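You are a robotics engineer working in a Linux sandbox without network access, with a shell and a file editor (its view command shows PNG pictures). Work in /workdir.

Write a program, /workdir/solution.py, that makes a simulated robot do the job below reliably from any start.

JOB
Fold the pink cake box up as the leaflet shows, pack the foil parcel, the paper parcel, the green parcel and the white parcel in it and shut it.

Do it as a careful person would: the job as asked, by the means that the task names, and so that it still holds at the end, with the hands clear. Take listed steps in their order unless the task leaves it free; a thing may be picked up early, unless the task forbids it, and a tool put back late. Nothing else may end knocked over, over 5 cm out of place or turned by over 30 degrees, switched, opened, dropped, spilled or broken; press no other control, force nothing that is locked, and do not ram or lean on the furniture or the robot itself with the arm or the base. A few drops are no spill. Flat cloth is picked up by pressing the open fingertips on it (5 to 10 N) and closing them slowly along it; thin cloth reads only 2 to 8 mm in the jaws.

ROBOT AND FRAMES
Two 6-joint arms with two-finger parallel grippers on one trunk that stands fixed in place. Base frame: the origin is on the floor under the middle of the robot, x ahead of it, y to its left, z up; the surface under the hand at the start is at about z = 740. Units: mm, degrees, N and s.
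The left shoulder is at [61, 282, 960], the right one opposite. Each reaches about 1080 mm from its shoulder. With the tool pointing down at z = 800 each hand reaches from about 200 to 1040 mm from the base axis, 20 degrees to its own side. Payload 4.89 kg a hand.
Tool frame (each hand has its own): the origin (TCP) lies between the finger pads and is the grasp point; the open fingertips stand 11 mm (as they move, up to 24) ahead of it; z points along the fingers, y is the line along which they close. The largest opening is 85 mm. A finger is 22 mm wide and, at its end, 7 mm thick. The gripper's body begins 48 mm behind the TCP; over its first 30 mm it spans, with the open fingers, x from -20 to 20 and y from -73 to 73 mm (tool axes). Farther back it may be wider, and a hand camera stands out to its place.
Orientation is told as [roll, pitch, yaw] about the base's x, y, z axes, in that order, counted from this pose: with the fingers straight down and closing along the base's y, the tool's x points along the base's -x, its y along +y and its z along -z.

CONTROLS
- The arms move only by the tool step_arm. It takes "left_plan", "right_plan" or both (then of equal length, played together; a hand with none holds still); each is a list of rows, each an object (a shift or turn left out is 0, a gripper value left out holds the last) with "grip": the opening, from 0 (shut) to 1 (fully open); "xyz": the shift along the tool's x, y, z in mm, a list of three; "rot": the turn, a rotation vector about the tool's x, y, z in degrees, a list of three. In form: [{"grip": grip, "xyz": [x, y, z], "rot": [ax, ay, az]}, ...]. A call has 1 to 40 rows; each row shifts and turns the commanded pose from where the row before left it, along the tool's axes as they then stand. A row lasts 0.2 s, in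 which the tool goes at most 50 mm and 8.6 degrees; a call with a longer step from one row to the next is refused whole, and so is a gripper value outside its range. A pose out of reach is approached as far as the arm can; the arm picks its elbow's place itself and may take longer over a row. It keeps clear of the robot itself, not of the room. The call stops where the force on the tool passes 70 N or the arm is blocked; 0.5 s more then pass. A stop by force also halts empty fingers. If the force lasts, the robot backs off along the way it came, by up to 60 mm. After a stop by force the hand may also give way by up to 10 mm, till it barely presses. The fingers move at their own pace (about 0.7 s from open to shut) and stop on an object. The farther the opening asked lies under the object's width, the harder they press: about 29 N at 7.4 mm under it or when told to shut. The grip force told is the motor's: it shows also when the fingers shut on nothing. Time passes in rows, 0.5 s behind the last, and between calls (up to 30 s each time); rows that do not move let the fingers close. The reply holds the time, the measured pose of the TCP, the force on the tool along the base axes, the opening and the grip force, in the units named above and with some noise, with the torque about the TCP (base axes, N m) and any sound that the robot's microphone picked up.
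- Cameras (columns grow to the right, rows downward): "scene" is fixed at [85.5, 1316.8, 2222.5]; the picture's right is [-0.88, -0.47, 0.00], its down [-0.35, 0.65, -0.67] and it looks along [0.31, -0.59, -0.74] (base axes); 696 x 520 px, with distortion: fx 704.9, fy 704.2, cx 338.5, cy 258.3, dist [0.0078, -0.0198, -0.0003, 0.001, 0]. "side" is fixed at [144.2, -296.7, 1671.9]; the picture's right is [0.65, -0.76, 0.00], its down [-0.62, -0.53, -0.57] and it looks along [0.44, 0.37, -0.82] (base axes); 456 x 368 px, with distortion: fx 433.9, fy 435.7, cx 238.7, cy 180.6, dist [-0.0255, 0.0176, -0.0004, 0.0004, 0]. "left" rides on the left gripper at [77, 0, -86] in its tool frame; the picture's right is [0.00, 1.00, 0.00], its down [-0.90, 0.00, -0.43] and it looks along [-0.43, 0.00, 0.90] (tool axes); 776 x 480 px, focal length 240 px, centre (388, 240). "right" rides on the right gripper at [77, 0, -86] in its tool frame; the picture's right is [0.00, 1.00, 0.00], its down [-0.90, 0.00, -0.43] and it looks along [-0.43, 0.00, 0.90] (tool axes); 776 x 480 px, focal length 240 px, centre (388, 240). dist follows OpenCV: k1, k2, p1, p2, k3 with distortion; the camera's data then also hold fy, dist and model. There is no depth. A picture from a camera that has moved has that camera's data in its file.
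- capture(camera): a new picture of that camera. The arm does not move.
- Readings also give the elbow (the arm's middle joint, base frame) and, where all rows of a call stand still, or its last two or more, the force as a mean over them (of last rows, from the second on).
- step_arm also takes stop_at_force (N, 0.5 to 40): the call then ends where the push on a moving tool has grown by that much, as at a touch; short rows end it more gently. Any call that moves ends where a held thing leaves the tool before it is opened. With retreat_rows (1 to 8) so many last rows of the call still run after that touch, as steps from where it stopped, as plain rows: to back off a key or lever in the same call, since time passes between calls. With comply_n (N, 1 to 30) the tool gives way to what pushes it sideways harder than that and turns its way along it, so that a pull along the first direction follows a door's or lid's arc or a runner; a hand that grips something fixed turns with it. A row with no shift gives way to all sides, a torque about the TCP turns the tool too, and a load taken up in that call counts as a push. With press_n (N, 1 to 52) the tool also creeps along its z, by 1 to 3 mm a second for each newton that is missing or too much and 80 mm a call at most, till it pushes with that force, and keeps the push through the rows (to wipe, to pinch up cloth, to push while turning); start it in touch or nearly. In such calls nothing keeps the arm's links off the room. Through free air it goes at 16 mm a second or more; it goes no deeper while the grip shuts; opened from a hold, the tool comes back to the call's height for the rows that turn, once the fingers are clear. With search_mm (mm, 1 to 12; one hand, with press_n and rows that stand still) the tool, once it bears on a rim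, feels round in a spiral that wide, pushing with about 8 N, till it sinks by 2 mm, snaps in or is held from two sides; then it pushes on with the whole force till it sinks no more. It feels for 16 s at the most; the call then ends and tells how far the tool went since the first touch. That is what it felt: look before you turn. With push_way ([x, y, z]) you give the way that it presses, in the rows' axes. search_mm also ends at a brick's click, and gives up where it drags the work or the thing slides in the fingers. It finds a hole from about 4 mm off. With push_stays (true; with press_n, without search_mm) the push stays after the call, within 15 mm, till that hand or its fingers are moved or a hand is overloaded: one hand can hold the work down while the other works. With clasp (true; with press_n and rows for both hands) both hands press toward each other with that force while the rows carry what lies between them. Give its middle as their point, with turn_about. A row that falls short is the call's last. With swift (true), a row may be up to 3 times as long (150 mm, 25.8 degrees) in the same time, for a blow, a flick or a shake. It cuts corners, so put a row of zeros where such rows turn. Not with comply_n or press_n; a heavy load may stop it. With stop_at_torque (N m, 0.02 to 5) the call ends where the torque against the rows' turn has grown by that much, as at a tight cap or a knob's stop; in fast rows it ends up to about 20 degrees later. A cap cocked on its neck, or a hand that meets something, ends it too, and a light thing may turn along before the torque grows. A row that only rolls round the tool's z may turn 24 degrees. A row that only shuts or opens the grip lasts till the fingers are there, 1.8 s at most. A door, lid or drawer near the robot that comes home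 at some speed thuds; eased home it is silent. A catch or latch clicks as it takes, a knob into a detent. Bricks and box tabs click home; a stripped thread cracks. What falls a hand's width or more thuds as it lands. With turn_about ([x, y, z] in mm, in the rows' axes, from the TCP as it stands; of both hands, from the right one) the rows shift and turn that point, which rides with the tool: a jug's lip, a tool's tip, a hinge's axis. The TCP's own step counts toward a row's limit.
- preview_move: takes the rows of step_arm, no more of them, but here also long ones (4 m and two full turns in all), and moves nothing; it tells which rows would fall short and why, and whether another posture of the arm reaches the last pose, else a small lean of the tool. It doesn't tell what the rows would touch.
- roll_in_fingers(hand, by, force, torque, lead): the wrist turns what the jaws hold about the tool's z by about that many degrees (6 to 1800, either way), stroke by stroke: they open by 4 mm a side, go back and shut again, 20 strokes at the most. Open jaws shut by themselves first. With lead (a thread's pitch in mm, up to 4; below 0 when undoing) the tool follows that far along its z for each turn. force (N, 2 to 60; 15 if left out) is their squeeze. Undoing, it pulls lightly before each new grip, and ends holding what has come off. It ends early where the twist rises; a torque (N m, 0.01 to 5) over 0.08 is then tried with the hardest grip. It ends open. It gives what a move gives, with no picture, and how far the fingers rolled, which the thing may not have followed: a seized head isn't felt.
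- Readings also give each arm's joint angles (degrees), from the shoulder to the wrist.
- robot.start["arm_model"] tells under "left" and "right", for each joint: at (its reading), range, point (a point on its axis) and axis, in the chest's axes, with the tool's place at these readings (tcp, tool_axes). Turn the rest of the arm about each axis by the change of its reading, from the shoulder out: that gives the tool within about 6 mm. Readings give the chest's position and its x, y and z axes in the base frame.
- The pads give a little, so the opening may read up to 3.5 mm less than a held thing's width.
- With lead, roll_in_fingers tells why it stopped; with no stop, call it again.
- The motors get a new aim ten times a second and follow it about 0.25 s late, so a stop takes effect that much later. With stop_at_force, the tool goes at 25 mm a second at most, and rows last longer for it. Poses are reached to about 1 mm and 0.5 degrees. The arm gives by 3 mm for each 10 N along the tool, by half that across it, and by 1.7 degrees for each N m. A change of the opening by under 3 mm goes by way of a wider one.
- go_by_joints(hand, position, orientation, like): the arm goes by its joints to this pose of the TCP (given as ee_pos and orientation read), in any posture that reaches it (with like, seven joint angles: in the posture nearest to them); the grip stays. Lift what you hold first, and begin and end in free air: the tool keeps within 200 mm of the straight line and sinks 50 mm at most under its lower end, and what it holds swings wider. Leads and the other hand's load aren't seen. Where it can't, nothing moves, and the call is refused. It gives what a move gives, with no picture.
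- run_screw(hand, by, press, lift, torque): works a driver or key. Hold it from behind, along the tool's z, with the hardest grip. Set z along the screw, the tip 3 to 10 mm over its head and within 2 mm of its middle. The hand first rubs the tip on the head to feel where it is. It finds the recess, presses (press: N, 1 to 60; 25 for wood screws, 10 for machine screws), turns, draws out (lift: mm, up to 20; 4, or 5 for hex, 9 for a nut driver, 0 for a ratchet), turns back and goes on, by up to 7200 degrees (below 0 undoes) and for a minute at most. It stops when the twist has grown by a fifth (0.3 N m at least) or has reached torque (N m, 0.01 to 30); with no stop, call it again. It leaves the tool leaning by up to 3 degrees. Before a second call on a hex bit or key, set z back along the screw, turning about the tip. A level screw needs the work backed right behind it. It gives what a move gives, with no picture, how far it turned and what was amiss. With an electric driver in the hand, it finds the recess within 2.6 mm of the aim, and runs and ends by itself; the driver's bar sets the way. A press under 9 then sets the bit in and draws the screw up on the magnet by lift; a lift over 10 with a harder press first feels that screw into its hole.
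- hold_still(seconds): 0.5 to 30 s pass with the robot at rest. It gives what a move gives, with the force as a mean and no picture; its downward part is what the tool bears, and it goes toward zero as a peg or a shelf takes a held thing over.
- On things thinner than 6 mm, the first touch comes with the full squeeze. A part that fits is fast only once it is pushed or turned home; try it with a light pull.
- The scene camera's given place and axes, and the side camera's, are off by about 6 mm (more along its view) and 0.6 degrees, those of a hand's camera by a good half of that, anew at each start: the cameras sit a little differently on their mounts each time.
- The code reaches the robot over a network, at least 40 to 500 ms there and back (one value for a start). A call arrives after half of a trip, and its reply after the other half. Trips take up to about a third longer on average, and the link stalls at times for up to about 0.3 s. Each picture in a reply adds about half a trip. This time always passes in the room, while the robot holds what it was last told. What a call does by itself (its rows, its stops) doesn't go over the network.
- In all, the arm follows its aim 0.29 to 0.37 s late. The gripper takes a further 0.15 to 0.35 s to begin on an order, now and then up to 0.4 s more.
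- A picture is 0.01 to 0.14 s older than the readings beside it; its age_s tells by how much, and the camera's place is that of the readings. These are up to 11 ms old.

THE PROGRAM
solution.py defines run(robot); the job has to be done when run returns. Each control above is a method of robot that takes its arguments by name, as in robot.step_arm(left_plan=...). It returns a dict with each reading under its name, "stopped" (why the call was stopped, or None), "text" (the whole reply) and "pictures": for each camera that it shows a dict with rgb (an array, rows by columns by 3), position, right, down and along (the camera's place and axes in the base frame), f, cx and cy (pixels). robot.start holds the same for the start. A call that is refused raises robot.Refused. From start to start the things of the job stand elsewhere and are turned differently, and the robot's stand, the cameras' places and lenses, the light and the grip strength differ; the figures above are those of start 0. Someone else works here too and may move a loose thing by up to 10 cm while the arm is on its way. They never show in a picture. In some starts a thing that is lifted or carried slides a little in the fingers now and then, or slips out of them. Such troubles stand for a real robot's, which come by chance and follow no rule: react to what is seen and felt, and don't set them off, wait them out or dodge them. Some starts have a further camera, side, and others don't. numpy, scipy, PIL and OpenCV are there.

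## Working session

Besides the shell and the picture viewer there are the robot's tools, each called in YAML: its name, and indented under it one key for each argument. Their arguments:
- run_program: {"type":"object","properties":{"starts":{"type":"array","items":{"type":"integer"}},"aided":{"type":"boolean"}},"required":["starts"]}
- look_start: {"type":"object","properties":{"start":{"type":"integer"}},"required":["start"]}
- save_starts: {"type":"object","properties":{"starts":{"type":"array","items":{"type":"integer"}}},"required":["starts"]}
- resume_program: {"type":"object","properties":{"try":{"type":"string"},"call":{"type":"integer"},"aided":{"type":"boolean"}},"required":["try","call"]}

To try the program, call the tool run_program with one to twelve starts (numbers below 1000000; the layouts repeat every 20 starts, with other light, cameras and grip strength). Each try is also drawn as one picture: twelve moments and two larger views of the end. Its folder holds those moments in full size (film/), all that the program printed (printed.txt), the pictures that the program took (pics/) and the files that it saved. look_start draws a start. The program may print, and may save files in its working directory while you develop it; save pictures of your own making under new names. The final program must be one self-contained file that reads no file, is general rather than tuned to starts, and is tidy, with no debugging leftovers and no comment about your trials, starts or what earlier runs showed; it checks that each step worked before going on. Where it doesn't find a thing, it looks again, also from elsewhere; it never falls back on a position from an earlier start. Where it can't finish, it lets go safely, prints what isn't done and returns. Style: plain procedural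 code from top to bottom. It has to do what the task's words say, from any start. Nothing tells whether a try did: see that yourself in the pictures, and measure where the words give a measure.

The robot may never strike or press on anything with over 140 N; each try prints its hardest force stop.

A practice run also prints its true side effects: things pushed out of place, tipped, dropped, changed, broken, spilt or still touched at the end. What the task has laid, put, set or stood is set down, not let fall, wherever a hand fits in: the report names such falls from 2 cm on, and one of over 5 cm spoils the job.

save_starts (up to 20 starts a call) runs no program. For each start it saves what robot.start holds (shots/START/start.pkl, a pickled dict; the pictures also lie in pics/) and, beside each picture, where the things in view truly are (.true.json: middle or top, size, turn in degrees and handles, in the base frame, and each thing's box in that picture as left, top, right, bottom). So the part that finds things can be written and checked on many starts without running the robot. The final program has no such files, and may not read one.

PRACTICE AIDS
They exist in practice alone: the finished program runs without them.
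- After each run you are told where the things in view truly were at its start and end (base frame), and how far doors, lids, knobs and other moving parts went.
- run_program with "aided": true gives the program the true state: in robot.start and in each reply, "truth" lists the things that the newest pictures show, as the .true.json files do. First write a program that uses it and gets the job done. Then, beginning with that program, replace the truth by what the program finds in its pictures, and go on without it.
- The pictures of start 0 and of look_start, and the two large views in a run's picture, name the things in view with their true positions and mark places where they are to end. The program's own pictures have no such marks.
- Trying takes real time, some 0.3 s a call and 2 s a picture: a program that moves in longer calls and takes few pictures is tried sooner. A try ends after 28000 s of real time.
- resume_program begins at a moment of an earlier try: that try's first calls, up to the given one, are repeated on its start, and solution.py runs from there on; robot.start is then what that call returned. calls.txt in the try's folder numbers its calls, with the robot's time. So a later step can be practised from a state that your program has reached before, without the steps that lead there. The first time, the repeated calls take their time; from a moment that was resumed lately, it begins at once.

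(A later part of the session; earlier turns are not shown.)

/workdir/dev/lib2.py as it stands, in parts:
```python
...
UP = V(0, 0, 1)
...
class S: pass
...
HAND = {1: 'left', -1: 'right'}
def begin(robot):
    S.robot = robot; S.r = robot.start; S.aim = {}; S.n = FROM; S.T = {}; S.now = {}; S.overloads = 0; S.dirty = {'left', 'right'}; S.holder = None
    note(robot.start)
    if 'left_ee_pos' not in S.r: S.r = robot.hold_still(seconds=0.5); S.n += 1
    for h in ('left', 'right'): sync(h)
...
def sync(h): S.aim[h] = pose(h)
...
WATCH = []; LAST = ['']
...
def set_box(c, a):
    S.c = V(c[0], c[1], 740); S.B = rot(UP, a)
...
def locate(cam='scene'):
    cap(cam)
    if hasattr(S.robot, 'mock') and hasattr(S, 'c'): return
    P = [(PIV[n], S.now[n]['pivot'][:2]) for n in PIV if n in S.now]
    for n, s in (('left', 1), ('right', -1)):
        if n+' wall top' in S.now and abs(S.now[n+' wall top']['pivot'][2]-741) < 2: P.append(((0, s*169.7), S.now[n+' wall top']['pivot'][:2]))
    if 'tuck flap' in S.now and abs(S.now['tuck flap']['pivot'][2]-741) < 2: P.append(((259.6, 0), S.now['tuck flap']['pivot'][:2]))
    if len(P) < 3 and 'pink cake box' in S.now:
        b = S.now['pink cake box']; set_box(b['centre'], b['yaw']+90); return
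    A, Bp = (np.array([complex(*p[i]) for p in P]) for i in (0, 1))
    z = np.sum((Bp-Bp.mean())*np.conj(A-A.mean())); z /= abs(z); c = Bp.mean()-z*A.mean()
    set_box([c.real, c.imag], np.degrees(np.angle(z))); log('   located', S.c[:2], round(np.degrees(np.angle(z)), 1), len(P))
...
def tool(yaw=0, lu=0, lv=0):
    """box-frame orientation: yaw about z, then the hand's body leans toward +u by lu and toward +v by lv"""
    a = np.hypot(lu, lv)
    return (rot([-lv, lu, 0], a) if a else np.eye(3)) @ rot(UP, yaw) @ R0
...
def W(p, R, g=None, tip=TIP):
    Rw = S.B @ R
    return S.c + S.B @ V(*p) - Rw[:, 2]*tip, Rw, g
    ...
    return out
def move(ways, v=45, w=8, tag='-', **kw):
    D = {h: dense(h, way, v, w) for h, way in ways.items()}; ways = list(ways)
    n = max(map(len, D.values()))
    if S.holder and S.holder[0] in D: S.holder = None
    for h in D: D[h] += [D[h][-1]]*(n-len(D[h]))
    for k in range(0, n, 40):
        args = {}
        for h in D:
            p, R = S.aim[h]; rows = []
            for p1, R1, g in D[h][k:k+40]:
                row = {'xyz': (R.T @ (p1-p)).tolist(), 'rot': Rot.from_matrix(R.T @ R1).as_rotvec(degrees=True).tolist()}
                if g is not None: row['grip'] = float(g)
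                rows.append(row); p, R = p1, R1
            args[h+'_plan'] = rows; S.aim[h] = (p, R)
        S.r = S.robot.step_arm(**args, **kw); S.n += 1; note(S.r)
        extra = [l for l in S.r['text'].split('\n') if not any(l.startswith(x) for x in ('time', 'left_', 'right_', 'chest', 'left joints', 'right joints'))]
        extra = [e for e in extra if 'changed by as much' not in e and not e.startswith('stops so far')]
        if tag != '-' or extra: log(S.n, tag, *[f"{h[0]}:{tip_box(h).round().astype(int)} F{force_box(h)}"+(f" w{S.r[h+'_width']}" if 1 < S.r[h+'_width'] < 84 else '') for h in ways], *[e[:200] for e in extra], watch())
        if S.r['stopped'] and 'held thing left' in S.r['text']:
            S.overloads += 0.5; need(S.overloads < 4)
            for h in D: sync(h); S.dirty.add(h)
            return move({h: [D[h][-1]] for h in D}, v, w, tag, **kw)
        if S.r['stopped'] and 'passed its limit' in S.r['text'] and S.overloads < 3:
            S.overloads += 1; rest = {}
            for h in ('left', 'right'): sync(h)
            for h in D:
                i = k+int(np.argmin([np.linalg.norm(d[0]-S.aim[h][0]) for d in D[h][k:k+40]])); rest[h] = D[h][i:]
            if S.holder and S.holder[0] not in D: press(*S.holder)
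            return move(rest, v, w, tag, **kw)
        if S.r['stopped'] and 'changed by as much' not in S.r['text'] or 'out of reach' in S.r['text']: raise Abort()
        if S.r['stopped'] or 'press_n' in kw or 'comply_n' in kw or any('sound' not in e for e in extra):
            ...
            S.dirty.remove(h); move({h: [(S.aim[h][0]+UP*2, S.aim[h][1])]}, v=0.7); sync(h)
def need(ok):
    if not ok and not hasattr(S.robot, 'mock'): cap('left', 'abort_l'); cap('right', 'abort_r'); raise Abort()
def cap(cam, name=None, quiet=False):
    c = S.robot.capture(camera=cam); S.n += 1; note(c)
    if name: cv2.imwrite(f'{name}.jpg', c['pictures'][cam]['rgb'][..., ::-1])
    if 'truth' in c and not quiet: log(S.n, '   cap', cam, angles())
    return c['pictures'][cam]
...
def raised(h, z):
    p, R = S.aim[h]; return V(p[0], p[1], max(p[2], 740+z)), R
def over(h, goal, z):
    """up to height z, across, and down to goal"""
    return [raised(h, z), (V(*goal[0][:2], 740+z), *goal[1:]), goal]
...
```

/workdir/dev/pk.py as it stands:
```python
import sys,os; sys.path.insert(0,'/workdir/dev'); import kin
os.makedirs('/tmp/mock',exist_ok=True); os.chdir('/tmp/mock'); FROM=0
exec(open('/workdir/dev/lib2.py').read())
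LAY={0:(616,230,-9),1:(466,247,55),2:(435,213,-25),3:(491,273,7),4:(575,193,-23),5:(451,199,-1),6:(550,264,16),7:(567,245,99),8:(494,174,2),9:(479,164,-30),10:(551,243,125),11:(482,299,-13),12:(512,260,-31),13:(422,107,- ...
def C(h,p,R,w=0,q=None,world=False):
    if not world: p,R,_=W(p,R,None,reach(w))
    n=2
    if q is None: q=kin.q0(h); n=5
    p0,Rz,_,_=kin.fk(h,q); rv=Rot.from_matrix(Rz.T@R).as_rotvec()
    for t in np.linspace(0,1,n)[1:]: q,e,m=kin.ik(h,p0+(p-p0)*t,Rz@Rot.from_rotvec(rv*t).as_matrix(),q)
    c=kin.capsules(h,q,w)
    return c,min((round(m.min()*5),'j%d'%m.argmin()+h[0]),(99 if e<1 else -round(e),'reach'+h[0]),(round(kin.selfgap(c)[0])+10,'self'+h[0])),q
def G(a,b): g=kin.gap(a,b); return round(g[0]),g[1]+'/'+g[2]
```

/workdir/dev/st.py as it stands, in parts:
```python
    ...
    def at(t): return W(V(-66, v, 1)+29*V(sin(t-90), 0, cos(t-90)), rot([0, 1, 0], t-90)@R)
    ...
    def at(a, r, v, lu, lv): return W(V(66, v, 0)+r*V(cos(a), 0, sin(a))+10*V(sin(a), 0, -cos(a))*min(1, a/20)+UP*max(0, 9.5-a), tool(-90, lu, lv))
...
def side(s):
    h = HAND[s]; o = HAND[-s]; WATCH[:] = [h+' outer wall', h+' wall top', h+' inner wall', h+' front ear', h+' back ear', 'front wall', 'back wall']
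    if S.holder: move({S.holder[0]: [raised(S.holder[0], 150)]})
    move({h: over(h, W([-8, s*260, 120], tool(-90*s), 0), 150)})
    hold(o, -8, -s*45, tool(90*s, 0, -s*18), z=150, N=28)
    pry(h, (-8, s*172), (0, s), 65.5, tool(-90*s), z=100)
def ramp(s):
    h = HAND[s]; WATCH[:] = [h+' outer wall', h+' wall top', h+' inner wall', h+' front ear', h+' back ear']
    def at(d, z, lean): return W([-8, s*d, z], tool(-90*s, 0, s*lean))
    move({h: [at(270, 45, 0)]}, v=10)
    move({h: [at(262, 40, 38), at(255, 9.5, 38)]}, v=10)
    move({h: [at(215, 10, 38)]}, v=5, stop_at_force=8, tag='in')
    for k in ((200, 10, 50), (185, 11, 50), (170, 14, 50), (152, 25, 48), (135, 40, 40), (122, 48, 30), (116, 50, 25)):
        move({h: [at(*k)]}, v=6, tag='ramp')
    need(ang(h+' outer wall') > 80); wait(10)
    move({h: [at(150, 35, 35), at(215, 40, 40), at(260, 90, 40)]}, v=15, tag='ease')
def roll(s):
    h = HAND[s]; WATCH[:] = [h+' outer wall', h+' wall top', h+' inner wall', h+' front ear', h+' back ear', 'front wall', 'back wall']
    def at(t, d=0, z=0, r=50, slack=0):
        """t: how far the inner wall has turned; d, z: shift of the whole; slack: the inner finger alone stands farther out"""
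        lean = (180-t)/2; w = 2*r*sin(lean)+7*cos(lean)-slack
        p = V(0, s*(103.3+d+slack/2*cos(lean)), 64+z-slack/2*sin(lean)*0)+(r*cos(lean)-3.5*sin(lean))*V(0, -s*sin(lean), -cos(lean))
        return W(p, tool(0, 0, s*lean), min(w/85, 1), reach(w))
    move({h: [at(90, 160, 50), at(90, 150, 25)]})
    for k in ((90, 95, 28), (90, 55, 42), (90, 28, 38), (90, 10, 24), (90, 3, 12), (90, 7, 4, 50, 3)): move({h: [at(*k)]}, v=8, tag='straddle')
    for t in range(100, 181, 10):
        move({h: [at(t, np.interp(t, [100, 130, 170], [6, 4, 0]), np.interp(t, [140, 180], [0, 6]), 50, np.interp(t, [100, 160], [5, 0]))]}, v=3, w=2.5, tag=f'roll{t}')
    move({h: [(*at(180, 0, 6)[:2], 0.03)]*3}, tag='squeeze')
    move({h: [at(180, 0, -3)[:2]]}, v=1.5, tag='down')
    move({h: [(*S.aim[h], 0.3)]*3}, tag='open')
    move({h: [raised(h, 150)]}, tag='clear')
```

```bash
cd /workdir && ./L | grep -v "plough[0-9]\|located\| ramp"
```

```text
/workdir/runs/030_start18/
149 loosen r:[-25 -103 19] F[0.2 0.8 0.1] w10.8 ROW=90 RWT=51 RIW=126 FW=85 box531,284,741 2 t0
151 lean r:[-9 -105 24] F[-0.8 2.1 0.6] w11.2 ROW=90 RWT=50 RIW=128 FW=85
152 light r:[-8 -103 23] F[0.5 3.7 0.1] w6.0 ROW=90 RWT=53 RIW=127 FW=85
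155 over l:[31 -105 92] F[3.8 0.6 8.4] left hand out of reach, approached as far as the arm can: row 12 (row 12: the arm would meet the other arm; short by 9.0 mm and 0.0 degrees) ROW=90 RWT=54 RIW=125 FW=85 box531,282,741 2 t0
ABORT [11.3, 20.8, 0.0, 110.5, 130.5, 89.4, -76.8] [48.5, 47.0, 0.0, 89.1, 154.2, 108.7, 43.4]
```

```bash
cd /workdir && sed -i "s/hasattr(S.robot, 'mock')/type(S.robot).__name__ == 'Mock'/g" dev/lib2.py
cat dev/kin.py | sed -n 20,49p; cat > /tmp/s1.py <<'E'
exec(open('/workdir/dev/pk.py').read())
import itertools
for G_ in ((510,280,0),(540,250,0),(540,250,15)):
  set_box(G_[:2],G_[2])
  for s in (-1,1):
    h=HAND[s]; o=HAND[-s]; res=[]
    A={(u,l):C(h,[u,s*103,26],tool(0,l,0),8) for u,l in ((-15,-15),(-5,-30),(0,-42))}
    for yaw,lu,lv in itertools.product((0,45,90,135),(0,10),(20,35)):
        b=C(o,[38,s*102,67],tool(s*yaw,lu,-s*lv))
        for k,a in A.items():
            g=G(a[0],b[0]); res.append((min(g[0],a[1][0],b[1][0]),k,s*yaw,lu,lv,g,a[1],b[1]))
    res.sort(key=lambda r:-r[0]); print(G_,s)
    for r in res[:3]+[r for r in res if r[1][1]==-15][:1]+[r for r in res if r[4]==20][:1]: print('  ',r)
E
python3 /tmp/s1.py
```

```text
        J=np.vstack([np.cross(ax,pc-pts).T,300*ax.T])
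        d=np.degrees(J.T@np.linalg.solve(J@J.T+25*np.eye(6),e)); q+=d*min(1,15/np.abs(d).max())
    rg=np.array(_M[h]['range'])[IDX]
    return q, np.linalg.norm(e), np.minimum(q-rg[:,0],rg[:,1]-q)
def q0(h): return np.array(_M[h]['at'])[IDX]
def capsules(h,q,width=0):
    p,R,P,A=fk(h,q); z=R[:,2]; x=R[:,0]; y=R[:,1]; C={}
    sh=P[0]; off=P[1]-P[0]; off[2]=0
    C['base']=(sh-[0,0,160],sh+[0,0,20],70); C['shoulder']=(sh,P[1],62)
    eo=P[2]+A[2]*((P[1]-P[2])@A[2])
    C['upper']=(P[1],eo,56); C['elbow']=(eo,P[2],60)
    wo=P[3]+A[3]*((P[2]-P[3])@A[3])
    C['fore']=(P[2],wo,42); C['w1']=(wo,P[4],44)
    w2=P[5]-z*100
    C['w2']=(P[4]-(w2-P[4])*0.15,w2,42); C['w3']=(w2-z*15,P[5],42)
    C['body']=(P[5],p-z*80,39)
    k=20+width*0.42
    C['knuckle']=(p-z*50-y*k,p-z*50+y*k,20)
    for s in(-1,1): C['f%d'%s]=(p-z*40+y*s*(width/2+6),p+z*(14-width*.15)+y*s*(width/2+2),9)
    c=p+x*77-z*86; C['cam']=(c-z*12+x*6-y*5,c-z*12+x*6+y*5,22)
    return C
def segd(a,b,c,d):
    t=np.linspace(0,1,17)[:,None]; P=a+(b-a)*t; e=d-c
    s=np.clip((P-c)@e/max(e@e,1e-9),0,1)[:,None]
    return np.linalg.norm(P-c-s*e,axis=1).min()
def gap(CA,CB):
    return min((segd(a[0],a[1],b[0],b[1])-a[2]-b[2],n,m) for n,a in CA.items() for m,b in CB.items())
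def selfgap(C):
    return gap({k:C[k] for k in('w1','w2','w3','body','cam','knuckle')},{k:C[k] for k in('base','shoulder','upper')})
def low(C): return min((min(c[0][2],c[1][2])-c[2]-740,n) for n,c in C.items() if n not in('f-1','f1','base'))
(510, 280, 0) -1
   (45, (0, -42), -45, 10, 20, (45, 'f1/f-1'), (99, 'reachr'), (99, 'reachl'))
   (44, (0, -42), 0, 10, 35, (44, 'f1/f1'), (99, 'reachr'), (99, 'reachl'))
   (44, (0, -42), -45, 10, 35, (44, 'f1/f-1'), (99, 'reachr'), (99, 'reachl'))
   (36, (-15, -15), -135, 10, 35, (36, 'body/knuckle'), (99, 'reachr'), (99, 'reachl'))
   (45, (0, -42), -45, 10, 20, (45, 'f1/f-1'), (99, 'reachr'), (99, 'reachl'))
(510, 280, 0) 1
   (44, (-5, -30), 135, 10, 20, (44, 'body/knuckle'), (58, 'j2l'), (99, 'reachr'))
   (44, (-5, -30), 135, 10, 35, (44, 'f-1/f1'), (58, 'j2l'), (99, 'reachr'))
   (42, (-5, -30), 45, 10, 35, (42, 'body/knuckle'), (58, 'j2l'), (99, 'reachr'))
   (36, (-15, -15), 135, 10, 35, (36, 'body/knuckle'), (96, 'j2l'), (99, 'reachr'))
   (44, (-5, -30), 135, 10, 20, (44, 'body/knuckle'), (58, 'j2l'), (99, 'reachr'))
(540, 250, 0) -1
   (45, (0, -42), -45, 10, 20, (45, 'f1/f-1'), (99, 'reachr'), (99, 'reachl'))
   (44, (0, -42), 0, 10, 35, (44, 'f1/f1'), (99, 'reachr'), (99, 'reachl'))
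   (44, (0, -42), -45, 10, 35, (44, 'f1/f-1'), (99, 'reachr'), (99, 'reachl'))
   (36, (-15, -15), -135, 10, 35, (36, 'body/knuckle'), (99, 'reachr'), (99, 'reachl'))
   (45, (0, -42), -45, 10, 20, (45, 'f1/f-1'), (99, 'reachr'), (99, 'reachl'))
(540, 250, 0) 1
   (45, (0, -42), 45, 10, 20, (45, 'f-1/f1'), (69, 'j2l'), (99, 'reachr'))
   (44, (0, -42), 0, 10, 35, (44, 'f-1/f-1'), (69, 'j2l'), (99, 'reachr'))
   (44, (0, -42), 45, 10, 35, (44, 'f-1/f1'), (69, 'j2l'), (99, 'reachr'))
   (36, (-15, -15), 135, 10, 35, (36, 'body/knuckle'), (99, 'reachl'), (99, 'reachr'))
   (45, (0, -42), 45, 10, 20, (45, 'f-1/f1'), (69, 'j2l'), (99, 'reachr'))
(540, 250, 15) -1
   (45, (0, -42), -45, 10, 20, (45, 'f1/f-1'), (99, 'reachr'), (99, 'reachl'))
   (44, (0, -42), 0, 10, 35, (44, 'f1/f1'), (99, 'reachr'), (99, 'reachl'))
   (44, (0, -42), -45, 10, 35, (44, 'f1/f-1'), (99, 'reachr'), (99, 'reachl'))
   (36, (-15, -15), -135, 10, 35, (36, 'body/knuckle'), (99, 'reachr'), (99, 'reachl'))
   (45, (0, -42), -45, 10, 20, (45, 'f1/f-1'), (99, 'reachr'), (99, 'reachl'))
(540, 250, 15) 1
   (45, (0, -42), 45, 10, 20, (45, 'f-1/f1'), (66, 'j2l'), (99, 'reachr'))
   (44, (0, -42), 45, 10, 35, (44, 'f-1/f1'), (66, 'j2l'), (99, 'reachr'))
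   (44, (0, -42), 90, 10, 20, (44, 'f-1/f1'), (66, 'j2l'), (99, 'reachr'))
   (36, (-15, -15), 135, 10, 35, (36, 'body/knuckle'), (99, 'reachl'), (99, 'reachr'))
   (45, (0, -42), 45, 10, 20, (45, 'f-1/f1'), (66, 'j2l'), (99, 'reachr'))
```

```bash
cd /workdir && cat > dev/x.py <<'E'
def test(s=-1):
    h = HAND[s]; o = HAND[-s]; set_box((530, 284), 2); WATCH[:] = [h+' outer wall', h+' wall top', h+' inner wall', 'front wall']
    move({h: [(*S.aim[h], 0.13)]*3}, tag='loosen')
    move({h: [W([0, s*103.3, 26], tool(0, -38, 0), 0.13)]}, v=5, w=4, tag='lean')
    move({h: [(*S.aim[h], 0.06)]*3}, tag='light')
    move({o: [raised(o, 130)]}); R = tool(45*s, 8, -s*25)
    move({o: [W([36, s*70, 125], R, 0), W([36, s*101, 84], R)]}, v=20, tag='over')
    move({o: [W([36, s*101, 55], R)]}, v=1, stop_at_force=3, tag='touch')
    for N in (15, 25, 35, 48):
        move({o: [S.aim[o]]*5}, press_n=N, push_way=list(S.aim[o][1].T @ -UP), tag=f'p{N}')
    move({o: [W([36, s*70, 125], R, 0), W([0, -s*100, 200], R)]}, tag='off')
    move({h: [(*S.aim[h], 0.3)]*3}, tag='open')
    move({h: [raised(h, 150)]}, tag='clear'); cap('right', 'a')
E
./B 0 "test(-1)";  python3 dev/mock.py 18; ./B 148 "test(-1)"
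```

```text
mock ok
```

resume_program:
  try: "028_start18"
  call: 148
  aided: true

```text
start 18: the program ran to its end; ended at 516 s after 17 calls; force stops 0; side effects: none; picture: runs/031_start18/film.png
truly, at the start (base frame, mm): pink cake box middle [545.0, 197.0, 741.0], turned 0.0 degrees; foil parcel middle [434.0, -179.0, 754.0], turned -87.0 degrees; pink cake box inside top [545.0, 201.0, 742.0], turned 0.0 degrees; paper parcel middle [496.0, -174.0, 754.0], turned -88.0 degrees; green parcel middle [558.0, -169.0, 754.0], turned -89.0 degrees; white parcel middle [620.0, -164.0, 754.0], turned -90.0 degrees; pink cake box right outer wall middle [683.0, 196.0, 741.0], turned to 0.0 degrees (shut 90.0, open 0.0); pink cake box right wall top middle [718.0, 196.0, 741.0], turned to 0.0 degrees (shut 90.0, open 0.0); pink cake box right back ear middle [679.0, 292.0, 741.0], turned to 0.0 degrees (shut 90.0, open 0.0); pink cake box right inner wall middle [751.0, 196.0, 741.0], turned to 0.0 degrees (shut 90.0, open 0.0); pink cake box right front ear middle [678.0, 99.0, 741.0], turned to -0.0 degrees (shut 90.0, open 0.0); serving tray middle [527.0, -172.0, 745.0], turned -88.0 degrees; pink cake box back wall middle [546.0, 295.0, 741.0], turned to -0.0 degrees (shut 90.0, open 0.0); pink cake box front wall middle [545.0, 99.0, 741.0], turned to 0.0 degrees (shut 90.0, open 0.0); pink cake box right lid wing middle [668.0, 393.0, 741.0], turned to 0.0 degrees (shut 90.0, open 0.0); pink cake box lid middle [546.0, 391.0, 741.0], turned to 0.0 degrees (shut 90.0, open 0.0)
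truly, at the end (base frame, mm): pink cake box middle [531.0, 283.0, 741.0], turned -88.0 degrees; foil parcel middle [434.0, -179.0, 754.0], turned -87.0 degrees; pink cake box inside top [535.0, 284.0, 742.0], turned -88.0 degrees; paper parcel middle [496.0, -174.0, 754.0], turned -88.0 degrees; green parcel middle [558.0, -169.0, 754.0], turned -89.0 degrees; white parcel middle [620.0, -164.0, 754.0], turned -90.0 degrees; pink cake box right wall top middle [535.0, 180.0, 805.0], turned to 95.9 degrees (shut 90.0, open 0.0); pink cake box right outer wall middle [535.0, 177.0, 773.0], turned to 89.6 degrees (shut 90.0, open 0.0); pink cake box right inner wall middle [535.0, 183.0, 773.0], turned to 83.4 degrees (shut 90.0, open 0.0); pink cake box right front ear middle [496.0, 178.0, 774.0], turned to 89.6 degrees (shut 90.0, open 0.0); pink cake box right lid wing middle [643.0, 168.0, 863.0], turned to 23.5 degrees (shut 90.0, open 0.0); pink cake box left lid wing middle [641.0, 410.0, 857.0], turned to 0.1 degrees (shut 90.0, open 0.0); pink cake box right back ear middle [622.0, 159.0, 770.0], turned to -33.6 degrees (shut 90.0, open 0.0); pink cake box front wall middle [463.0, 281.0, 773.0], turned to 85.4 degrees (shut 90.0, open 0.0); pink cake box lid middle [645.0, 288.0, 855.0], turned to -33.1 degrees (shut 90.0, open 0.0); pink cake box left back ear middle [567.0, 392.0, 774.0], turned to 83.6 degrees (shut 90.0, open 0.0)
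truly, parts that move: pink cake box right outer wall turns from 90 (shut) to 0 (open) degrees: 0 at the start, 0 to 90.5 on the way, 89.6 at the end; pink cake box right wall top turns from 90 (shut) to 0 (open) degrees: 0 at the start, 0 to 97 on the way, 95.9 at the end; pink cake box right back ear turns from 90 (shut) to 0 (open) degrees: 0 at the start, -34.1 to 0 on the way, -33.6 at the end; pink cake box right inner wall turns from 90 (shut) to 0 (open) degrees: 0 at the start, 0 to 127.6 on the way, 83.4 at the end; pink cake box right front ear turns from 90 (shut) to 0 (open) degrees: -0 at the start, -0 to 90 on the way, 89.6 at the end; pink cake box back wall turns from 90 (shut) to 0 (open) degrees: -0 at the start, -0 to 84.1 on the way, 84.1 at the end; pink cake box front wall turns from 90 (shut) to 0 (open) degrees: 0 at the start, 0 to 85.4 on the way, 85.4 at the end; pink cake box right lid wing turns from 90 (shut) to 0 (open) degrees: 0 at the start, 0 to 23.5 on the way, 23.5 at the end
```

```bash
cd /workdir && ./L | grep -v "plough[0-9]\|located\| ramp"
```

```text
/workdir/runs/031_start18/
149 loosen r:[-25 -103 19] F[0.2 0.8 0.1] w10.8 ROW=90 RWT=51 RIW=126 FW=85 box531,284,741 2 t0
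151 lean r:[-1 -104 28] F[-1. 2. 1.] w11.2 ROW=90 RWT=50 RIW=128 FW=85
152 light r:[-1 -103 27] F[2.1 3. 0.4] w6.0 ROW=90 RWT=53 RIW=126 FW=85
155 over l:[36 -103 84] F[-0.7 0.2 0.4] ROW=90 RWT=55 RIW=125 FW=85 box531,283,741 2 t0
156 touch l:[36 -102 68] F[-0.2 0.1 0.3] ROW=90 RWT=55 RIW=125 FW=85
157 p15 l:[36 -101 66] F[-3.4 0.2 11.9] ROW=90 RWT=82 RIW=98 FW=85
158 p25 l:[36 -101 65] F[-6.3 0. 25.9] heard: click, click ROW=90 RWT=92 RIW=88 FW=85
159 p35 l:[37 -101 64] F[-6.6 0.8 31.8] ROW=90 RWT=96 RIW=84 FW=85
160 p48 l:[37 -100 64] F[-11.2 0.1 47.1] ROW=90 RWT=97 RIW=83 FW=85
161 off l:[-1 96 185] F[-0.3 -0.4 -1. ] ROW=90 RWT=97 RIW=83 FW=85 box531,284,741 2 t0
163 open r:[-3 -105 29] F[0.5 -0. 0.5] w25.1 ROW=90 RWT=96 RIW=83 FW=85 box531,283,741 2 t0
164 clear r:[-1 -104 133] F[0.1 -0.1 -0.1] w25.1 ROW=90 RWT=96 RIW=83 FW=85
165 cap right FW=85 LBE=84 LLW=0 LID=-33 RBE=-34 RFE=90 RIW=83 RLW=24 ROW=90 RWT=96 box531,283,741 2 t0
```

```bash
cd /workdir
python3 - <<'E'
s=open('dev/lib2.py').read()
a=s.index("    for h in D:\n        if h in S.dirty"); b=s.index("def need(")
s=s[:a]+s[b:]
s=s.replace("""def move(ways, v=45, w=8, tag='-', **kw):
""","""def move(ways, v=45, w=8, tag='-', **kw):
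    for h in ways:
        if h in S.dirty and not kw:
            S.dirty.remove(h); p, R = ways[h][0][:2]
            move({h: ways[h][:1]+[(p+UP*k, R) for k in (0.5, 1, 1.5)]}, v, w); sync(h)
""")
s=s.replace("""            for h in D: sync(h); S.dirty.add(h)
            return move({h: [D[h][-1]]""","""            for h in D: sync(h)
            return move({h: [D[h][-1]]""")
s=s.replace("S.dirty = {'left', 'right'};","S.dirty = set();")
s=s.replace("            for h in D: sync(h); S.dirty.add(h)\n            if S.r['stopped']: return","            for h in D: sync(h)\n            if 'press_n' in kw: S.dirty |= set(D)\n            if S.r['stopped']: return")
open('dev/lib2.py','w').write(s)
s=open('dev/st.py').read()
a=s.index("    for k in ((90, 95, 28)")
s=s[:a]+'''    move({h: [at(*k) for k in ((90, 95, 28), (90, 55, 42), (90, 28, 38), (90, 10, 24), (90, 3, 12), (90, 7, 4, 50, 3))]}, v=8, tag='straddle')
    way = [at(t, np.interp(t, [100, 130, 170], [6, 4, 0]), np.interp(t, [140, 180], [0, 6]), 50, np.interp(t, [100, 160], [5, 0])) for t in range(100, 171, 10)]
    move({h: way[:4]}, v=3, w=2.5, tag='roll130'); move({h: way[4:]}, v=3, w=2.5, tag='roll170')
    move({h: [W([0, s*103.3, 26], tool(0, -38, 0), 0.13)]}, v=5, w=4, tag='lean')
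    move({h: [(*S.aim[h], 0.06)]*3}, tag='light')
    o = HAND[-s]; R = tool(45*s, 8, -s*25)
    move({o: [raised(o, 110), W([36, s*70, 125], R, 0), W([36, s*101, 80], R)]}, v=20)
    move({o: [W([36, s*101, 55], R)]}, v=1, stop_at_force=3, tag='touch')
    move({o: [S.aim[o]]*8}, press_n=32, push_way=list(S.aim[o][1].T @ -UP), tag='press')
    move({o: [W([36, s*70, 125], R, 0), W([0, -s*150, 200], R)]})
    move({h: [(*S.aim[h], 0.3)]*3+[raised(h, 150)]}, tag='clear')
'''
s=s.replace("""    if S.holder: move({S.holder[0]: [raised(S.holder[0], 150)]})
    move({h: over(h, W([-8, s*260, 120], tool(-90*s), 0), 150)})
""","""    move({h: over(h, W([-8, s*260, 120], tool(-90*s), 0), 150)})
""")
s=s.replace("""    for k in ((200, 10, 50), (185, 11, 50), (170, 14, 50), (152, 25, 48), (135, 40, 40), (122, 48, 30), (116, 50, 25)):
        move({h: [at(*k)]}, v=6, tag='ramp')
""","""    move({h: [at(*k) for k in ((200, 11, 47), (185, 12, 47), (170, 15, 47), (152, 25, 47), (135, 40, 40), (122, 48, 30), (117, 50, 25))]}, v=6, tag='ramp')
""")
open('dev/st.py','w').write(s)
E
./B 64 "locate(); ears(); locate(); side(-1); ramp(-1); roll(-1); locate(); side(1); ramp(1); roll(1); locate()"; BOX=510,280,0 python3 dev/mock.py 18
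```

```text
call 87 {'left joint': (3, 2)}
call 88 {'left joint': (3, 2)}
call 95 {'left joint': (2, 2)}
mock ok
```

resume_program:
  try: "027_start18"
  call: 64
  aided: true

```text
start 18: the program ran to its end; ended at 574 s after 100 calls; force stops 1, the hardest at 70 N; side effects: none; picture: runs/032_start18/film.png
truly, at the start (base frame, mm): pink cake box middle [545.0, 197.0, 741.0], turned 0.0 degrees; foil parcel middle [434.0, -179.0, 754.0], turned -87.0 degrees; pink cake box inside top [545.0, 201.0, 742.0], turned 0.0 degrees; paper parcel middle [496.0, -174.0, 754.0], turned -88.0 degrees; green parcel middle [558.0, -169.0, 754.0], turned -89.0 degrees; white parcel middle [620.0, -164.0, 754.0], turned -90.0 degrees; pink cake box right outer wall middle [683.0, 196.0, 741.0], turned to 0.0 degrees (shut 90.0, open 0.0); pink cake box right wall top middle [718.0, 196.0, 741.0], turned to 0.0 degrees (shut 90.0, open 0.0); pink cake box right back ear middle [679.0, 292.0, 741.0], turned to 0.0 degrees (shut 90.0, open 0.0); pink cake box right inner wall middle [751.0, 196.0, 741.0], turned to 0.0 degrees (shut 90.0, open 0.0); pink cake box right front ear middle [678.0, 99.0, 741.0], turned to -0.0 degrees (shut 90.0, open 0.0); serving tray middle [527.0, -172.0, 745.0], turned -88.0 degrees; pink cake box back wall middle [546.0, 295.0, 741.0], turned to -0.0 degrees (shut 90.0, open 0.0); pink cake box front wall middle [545.0, 99.0, 741.0], turned to 0.0 degrees (shut 90.0, open 0.0); pink cake box right lid wing middle [668.0, 393.0, 741.0], turned to 0.0 degrees (shut 90.0, open 0.0); pink cake box lid middle [546.0, 391.0, 741.0], turned to 0.0 degrees (shut 90.0, open 0.0)
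truly, at the end (base frame, mm): pink cake box middle [517.0, 282.0, 741.0], turned -90.0 degrees; foil parcel middle [434.0, -179.0, 754.0], turned -87.0 degrees; pink cake box inside top [521.0, 282.0, 742.0], turned -90.0 degrees; paper parcel middle [496.0, -174.0, 754.0], turned -88.0 degrees; green parcel middle [558.0, -169.0, 754.0], turned -89.0 degrees; white parcel middle [620.0, -164.0, 754.0], turned -90.0 degrees; pink cake box left wall top middle [517.0, 386.0, 805.0], turned to 90.9 degrees (shut 90.0, open 0.0); pink cake box left inner wall middle [517.0, 383.0, 773.0], turned to 88.4 degrees (shut 90.0, open 0.0); pink cake box left outer wall middle [517.0, 388.0, 773.0], turned to 89.5 degrees (shut 90.0, open 0.0); pink cake box left front ear middle [478.0, 386.0, 774.0], turned to 89.5 degrees (shut 90.0, open 0.0); pink cake box left back ear middle [556.0, 386.0, 774.0], turned to 89.5 degrees (shut 90.0, open 0.0); pink cake box left lid wing middle [629.0, 404.0, 858.0], turned to 0.1 degrees (shut 90.0, open 0.0); pink cake box right lid wing middle [622.0, 162.0, 864.0], turned to 23.5 degrees (shut 90.0, open 0.0); pink cake box front wall middle [448.0, 282.0, 773.0], turned to 84.9 degrees (shut 90.0, open 0.0); pink cake box lid middle [628.0, 282.0, 856.0], turned to -32.3 degrees (shut 90.0, open 0.0); pink cake box right wall top middle [517.0, 178.0, 805.0], turned to 87.7 degrees (shut 90.0, open 0.0)
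truly, parts that move: pink cake box right outer wall turns from 90 (shut) to 0 (open) degrees: 0 at the start, -0.1 to 90.4 on the way, 89.5 at the end; pink cake box right wall top turns from 90 (shut) to 0 (open) degrees: 0 at the start, -0.6 to 89.1 on the way, 87.7 at the end; pink cake box right back ear turns from 90 (shut) to 0 (open) degrees: 0 at the start, -31.4 to 139.4 on the way, 89.5 at the end; pink cake box right inner wall turns from 90 (shut) to 0 (open) degrees: 0 at the start, 0 to 127.4 on the way, 91.6 at the end; pink cake box right front ear turns from 90 (shut) to 0 (open) degrees: -0 at the start, -7.9 to 141.1 on the way, 89.5 at the end; pink cake box back wall turns from 90 (shut) to 0 (open) degrees: -0 at the start, -0 to 84.9 on the way, 84.9 at the end; pink cake box front wall turns from 90 (shut) to 0 (open) degrees: 0 at the start, 0 to 88.2 on the way, 84.9 at the end; pink cake box right lid wing turns from 90 (shut) to 0 (open) degrees: 0 at the start, 0 to 23.9 on the way, 23.5 at the end
```

```bash
cd /workdir && ./L | grep -v "plough[0-9]"
```

```text
/workdir/runs/032_start18/
65 cap scene BW=84 FW=85 LFE=-8 LID=-32 RBE=-31 RFE=-8 RIW=-0 RLW=24 ROW=0 RWT=-0 box510,280,741 0 t0
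 located [510. 279.9] 0.0 4
68 hold r:[0 -203 5] F[-8.5 -4.1 34.5] box510,280,741 0 t0
70 ear70 l:[-29 130 24] F[0.6 0.2 1. ] LFE=69
71 ear140 l:[-31 75 25] F[0.6 0.1 0.1] LFE=141 FW=87
73 back l:[-45 145 22] F[-0.9 0.2 -0.2] LFE=84
76 ear70 l:[30 132 25] F[0.3 -0.2 -0.5] LBE=68
77 ear140 l:[31 76 25] F[-0.7 2.6 2.2] LBE=140 BW=84
79 back l:[46 145 23] F[0.3 -0.4 -0.4] LBE=83
83 hold l:[1 205 5] F[-2.8 -5.8 34. ] LBE=83
86 ear70 r:[-29 -129 23] F[-1.1 -0.3 -0.2] RFE=69
87 ear140 r:[-30 -74 23] F[-0.4 -0.6 0.5] RFE=141 FW=87
89 back r:[-46 -145 22] F[0.6 0. 0.4] RFE=84
92 ear70 r:[30 -130 24] F[0.1 -0.8 -0.4] RBE=69
93 ear140 r:[31 -75 25] F[-0.3 -1.2 1.1] RBE=139 BW=83
95 back r:[47 -145 21] F[-0.2 -0.4 0.5] RBE=83
97 cap scene LBE=83 LFE=84 LIW=1 LOW=-0 LWT=-0 RBE=83 RIW=1 RLW=24 ROW=0 RWT=-1 box510,280,741 0 t0
 located [510.2 280.5] 0.1 4
102 hold l:[-9 45 4] F[-5.7 -2.3 28.3] RIW=1 RFE=84 FW=87 BW=80 box510,281,741 0 t0
105 edge r:[-8 -248 1] F[-0.6 1. 0. ] ROW=0 RWT=-0 RIW=0 RFE=84 FW=87 BW=80 box511,281,741 0 t0
107 pried r:[-7 -222 50] F[-0.8 -6.8 7.2] ROW=-0 RWT=10 RIW=42 RFE=84 FW=87 BW=80 box511,283,741 0 t0
111 in r:[-9 -215 10] F[-1. -0.2 -0.6] ROW=5 RWT=4 RIW=23 RFE=84 box512,283,741 0 t0
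112 ramp r:[-9 -117 50] F[-0.2 -1.1 -1.3] ROW=87 RWT=1 RIW=17 RFE=89 RBE=89
114 ease r:[-8 -259 89] F[-0.6 0.3 -0.1] RWT=1 RIW=17 RFE=84
116 straddle r:[-1 -87 45] F[0.8 0.7 1.4] w73.2 ROW=86 RWT=22 RIW=71 RFE=89 RBE=89 FW=85 BW=79
117 roll130 r:[-1 -90 25] F[-0.6 0.4 0.4] w46.5 ROW=90 RWT=19 RIW=119 RFE=90 RBE=90 FW=85 BW=81
118 roll170 r:[-1 -97 19] F[0.4 -2.4 0.8] w18.2 stopped in row 10 (left hand): the force on the tool passed its limit at 70 N (the readings are from after the stop);  ROW=90 RWT=44 RIW=121 RFE=90 RBE=90 FW=85 BW=82 box513,281,741 0 t0
119 hold l:[-6 47 4] F[-6.3 -2.2 28.9] ROW=90 RWT=46 RIW=120 RFE=90 RBE=90 FW=85 BW=83 box513,282,741 0 t0
120 roll170 r:[-1 -100 18] F[1.7 -5. 0.5] w9.2 stopped in row 2 (right hand): the held thing left the tool;  ROW=90 RWT=49 RIW=127 RFE=90 RBE=90 FW=85 BW=83
121 roll170 r:[0 -97 19] F[-0.8 -0.9 -0.3] w16.4 ROW=90 RWT=43 RIW=124 RFE=90 RBE=90 FW=85 BW=83
122 lean r:[1 -98 22] F[1.9 -2.4 -0.6] w12.5 stopped in row 7 (right hand): the held thing left the tool;  ROW=90 RWT=44 RIW=127 RFE=90 RBE=90 FW=85 BW=83 box514,283,741 0 t0
123 lean r:[0 -102 26] F[0.2 2.9 -0.5] w11.3 ROW=90 RWT=50 RIW=127 RFE=90 RBE=90 FW=85 BW=83
124 light r:[0 -102 26] F[1.8 4.7 0.3] w5.8 ROW=90 RWT=55 RIW=125 RFE=90 RBE=90 FW=85 BW=83
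127 touch l:[36 -101 69] F[-0.2 -0.2 1. ] ROW=90 RWT=56 RIW=124 RFE=90 RBE=90 FW=85 BW=84 box514,282,741 0 t0
128 press l:[36 -101 66] F[-7.4 1. 30.5] heard: click, click ROW=90 RWT=88 RIW=93 RFE=90 RBE=90 FW=85 BW=84 box514,282,742 0 t0
131 clear r:[0 -103 131] F[0.1 0.7 -0.5] w25.1 ROW=90 RWT=88 RIW=91 RFE=90 RBE=90 FW=85 BW=85 box514,282,741 0 t0
132 cap scene BW=85 FW=85 LLW=0 LID=-32 RBE=90 RFE=90 RIW=91 RLW=24 ROW=90 RWT=88 box514,282,741 0 t0
 located [514. 281.9] 0.0 3
136 hold r:[-8 -44 5] F[-5.2 -4.1 28.4] LIW=0 LFE=83 FW=85 BW=85
139 edge l:[-8 248 0] F[0.5 2.9 1.1] LOW=0 LWT=-0 LIW=0 FW=85 BW=85 box515,282,741 0 t0
141 pried l:[-8 225 50] F[-1. 5.8 6.7] LOW=-0 LWT=11 LIW=41 FW=85 BW=85
145 in l:[-7 242 10] F[0. -0.2 0.3] LOW=0 LWT=1 LIW=17
146 ramp l:[-8 119 50] F[-0.5 0.2 -0.1] LOW=87 LWT=1 LIW=16 LFE=89 LBE=89
148 ease l:[-9 261 89] F[0.2 0.4 -0.9] LWT=1 LIW=16 box516,282,741 0 t0
150 straddle l:[0 89 45] F[0.1 -0.2 1.3] w73.5 LOW=85 LWT=27 LIW=67 LFE=89 LBE=89
151 roll130 l:[0 90 25] F[0.4 -0.4 0.8] w46.6 LOW=87 LWT=25 LIW=111 LFE=89 LBE=89
152 roll170 l:[0 97 18] F[0.5 5.3 0.2] w18.8 stopped in row 9 (left hand): the held thing left the tool;  LOW=90 LWT=31 LIW=133 LFE=90 LBE=90
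153 roll170 l:[0 98 19] F[1.1 1.9 0.1] w16.4 LOW=90 LWT=36 LIW=130 LFE=90 LBE=90
154 lean l:[0 100 22] F[-1. -0.7 -2.2] w13.7 stopped in row 9 (left hand): the held thing left the tool;  LOW=90 LWT=41 LIW=129 LFE=90 LBE=90
155 lean l:[-1 103 26] F[-0.4 -2.3 -1.5] w11.8 LOW=90 LWT=46 LIW=129 LFE=90 LBE=90
156 light l:[-1 103 26] F[-1. -1.1 -0.4] w6.4 LOW=90 LWT=54 LIW=125 LFE=90 LBE=90
159 touch r:[36 101 68] F[0.8 0.1 1.6] LOW=90 LWT=55 LIW=124 LFE=90 LBE=90 FW=85 BW=85 box517,282,741 0 t0
160 press r:[36 102 65] F[-7.4 -3.3 30.7] heard: click, click LOW=90 LWT=92 LIW=88 LFE=90 LBE=90 FW=85 BW=85 box518,282,743 1 t1
163 clear l:[2 103 131] F[-0.3 0.1 -0.5] w25.0 LOW=90 LWT=91 LIW=88 LFE=90 LBE=90 FW=85 box517,282,741 0 t0
164 cap scene FW=85 LBE=90 LFE=90 LIW=88 LLW=0 LOW=90 LWT=91 LID=-32 RLW=24 RWT=88 box517,282,741 0 t0
```

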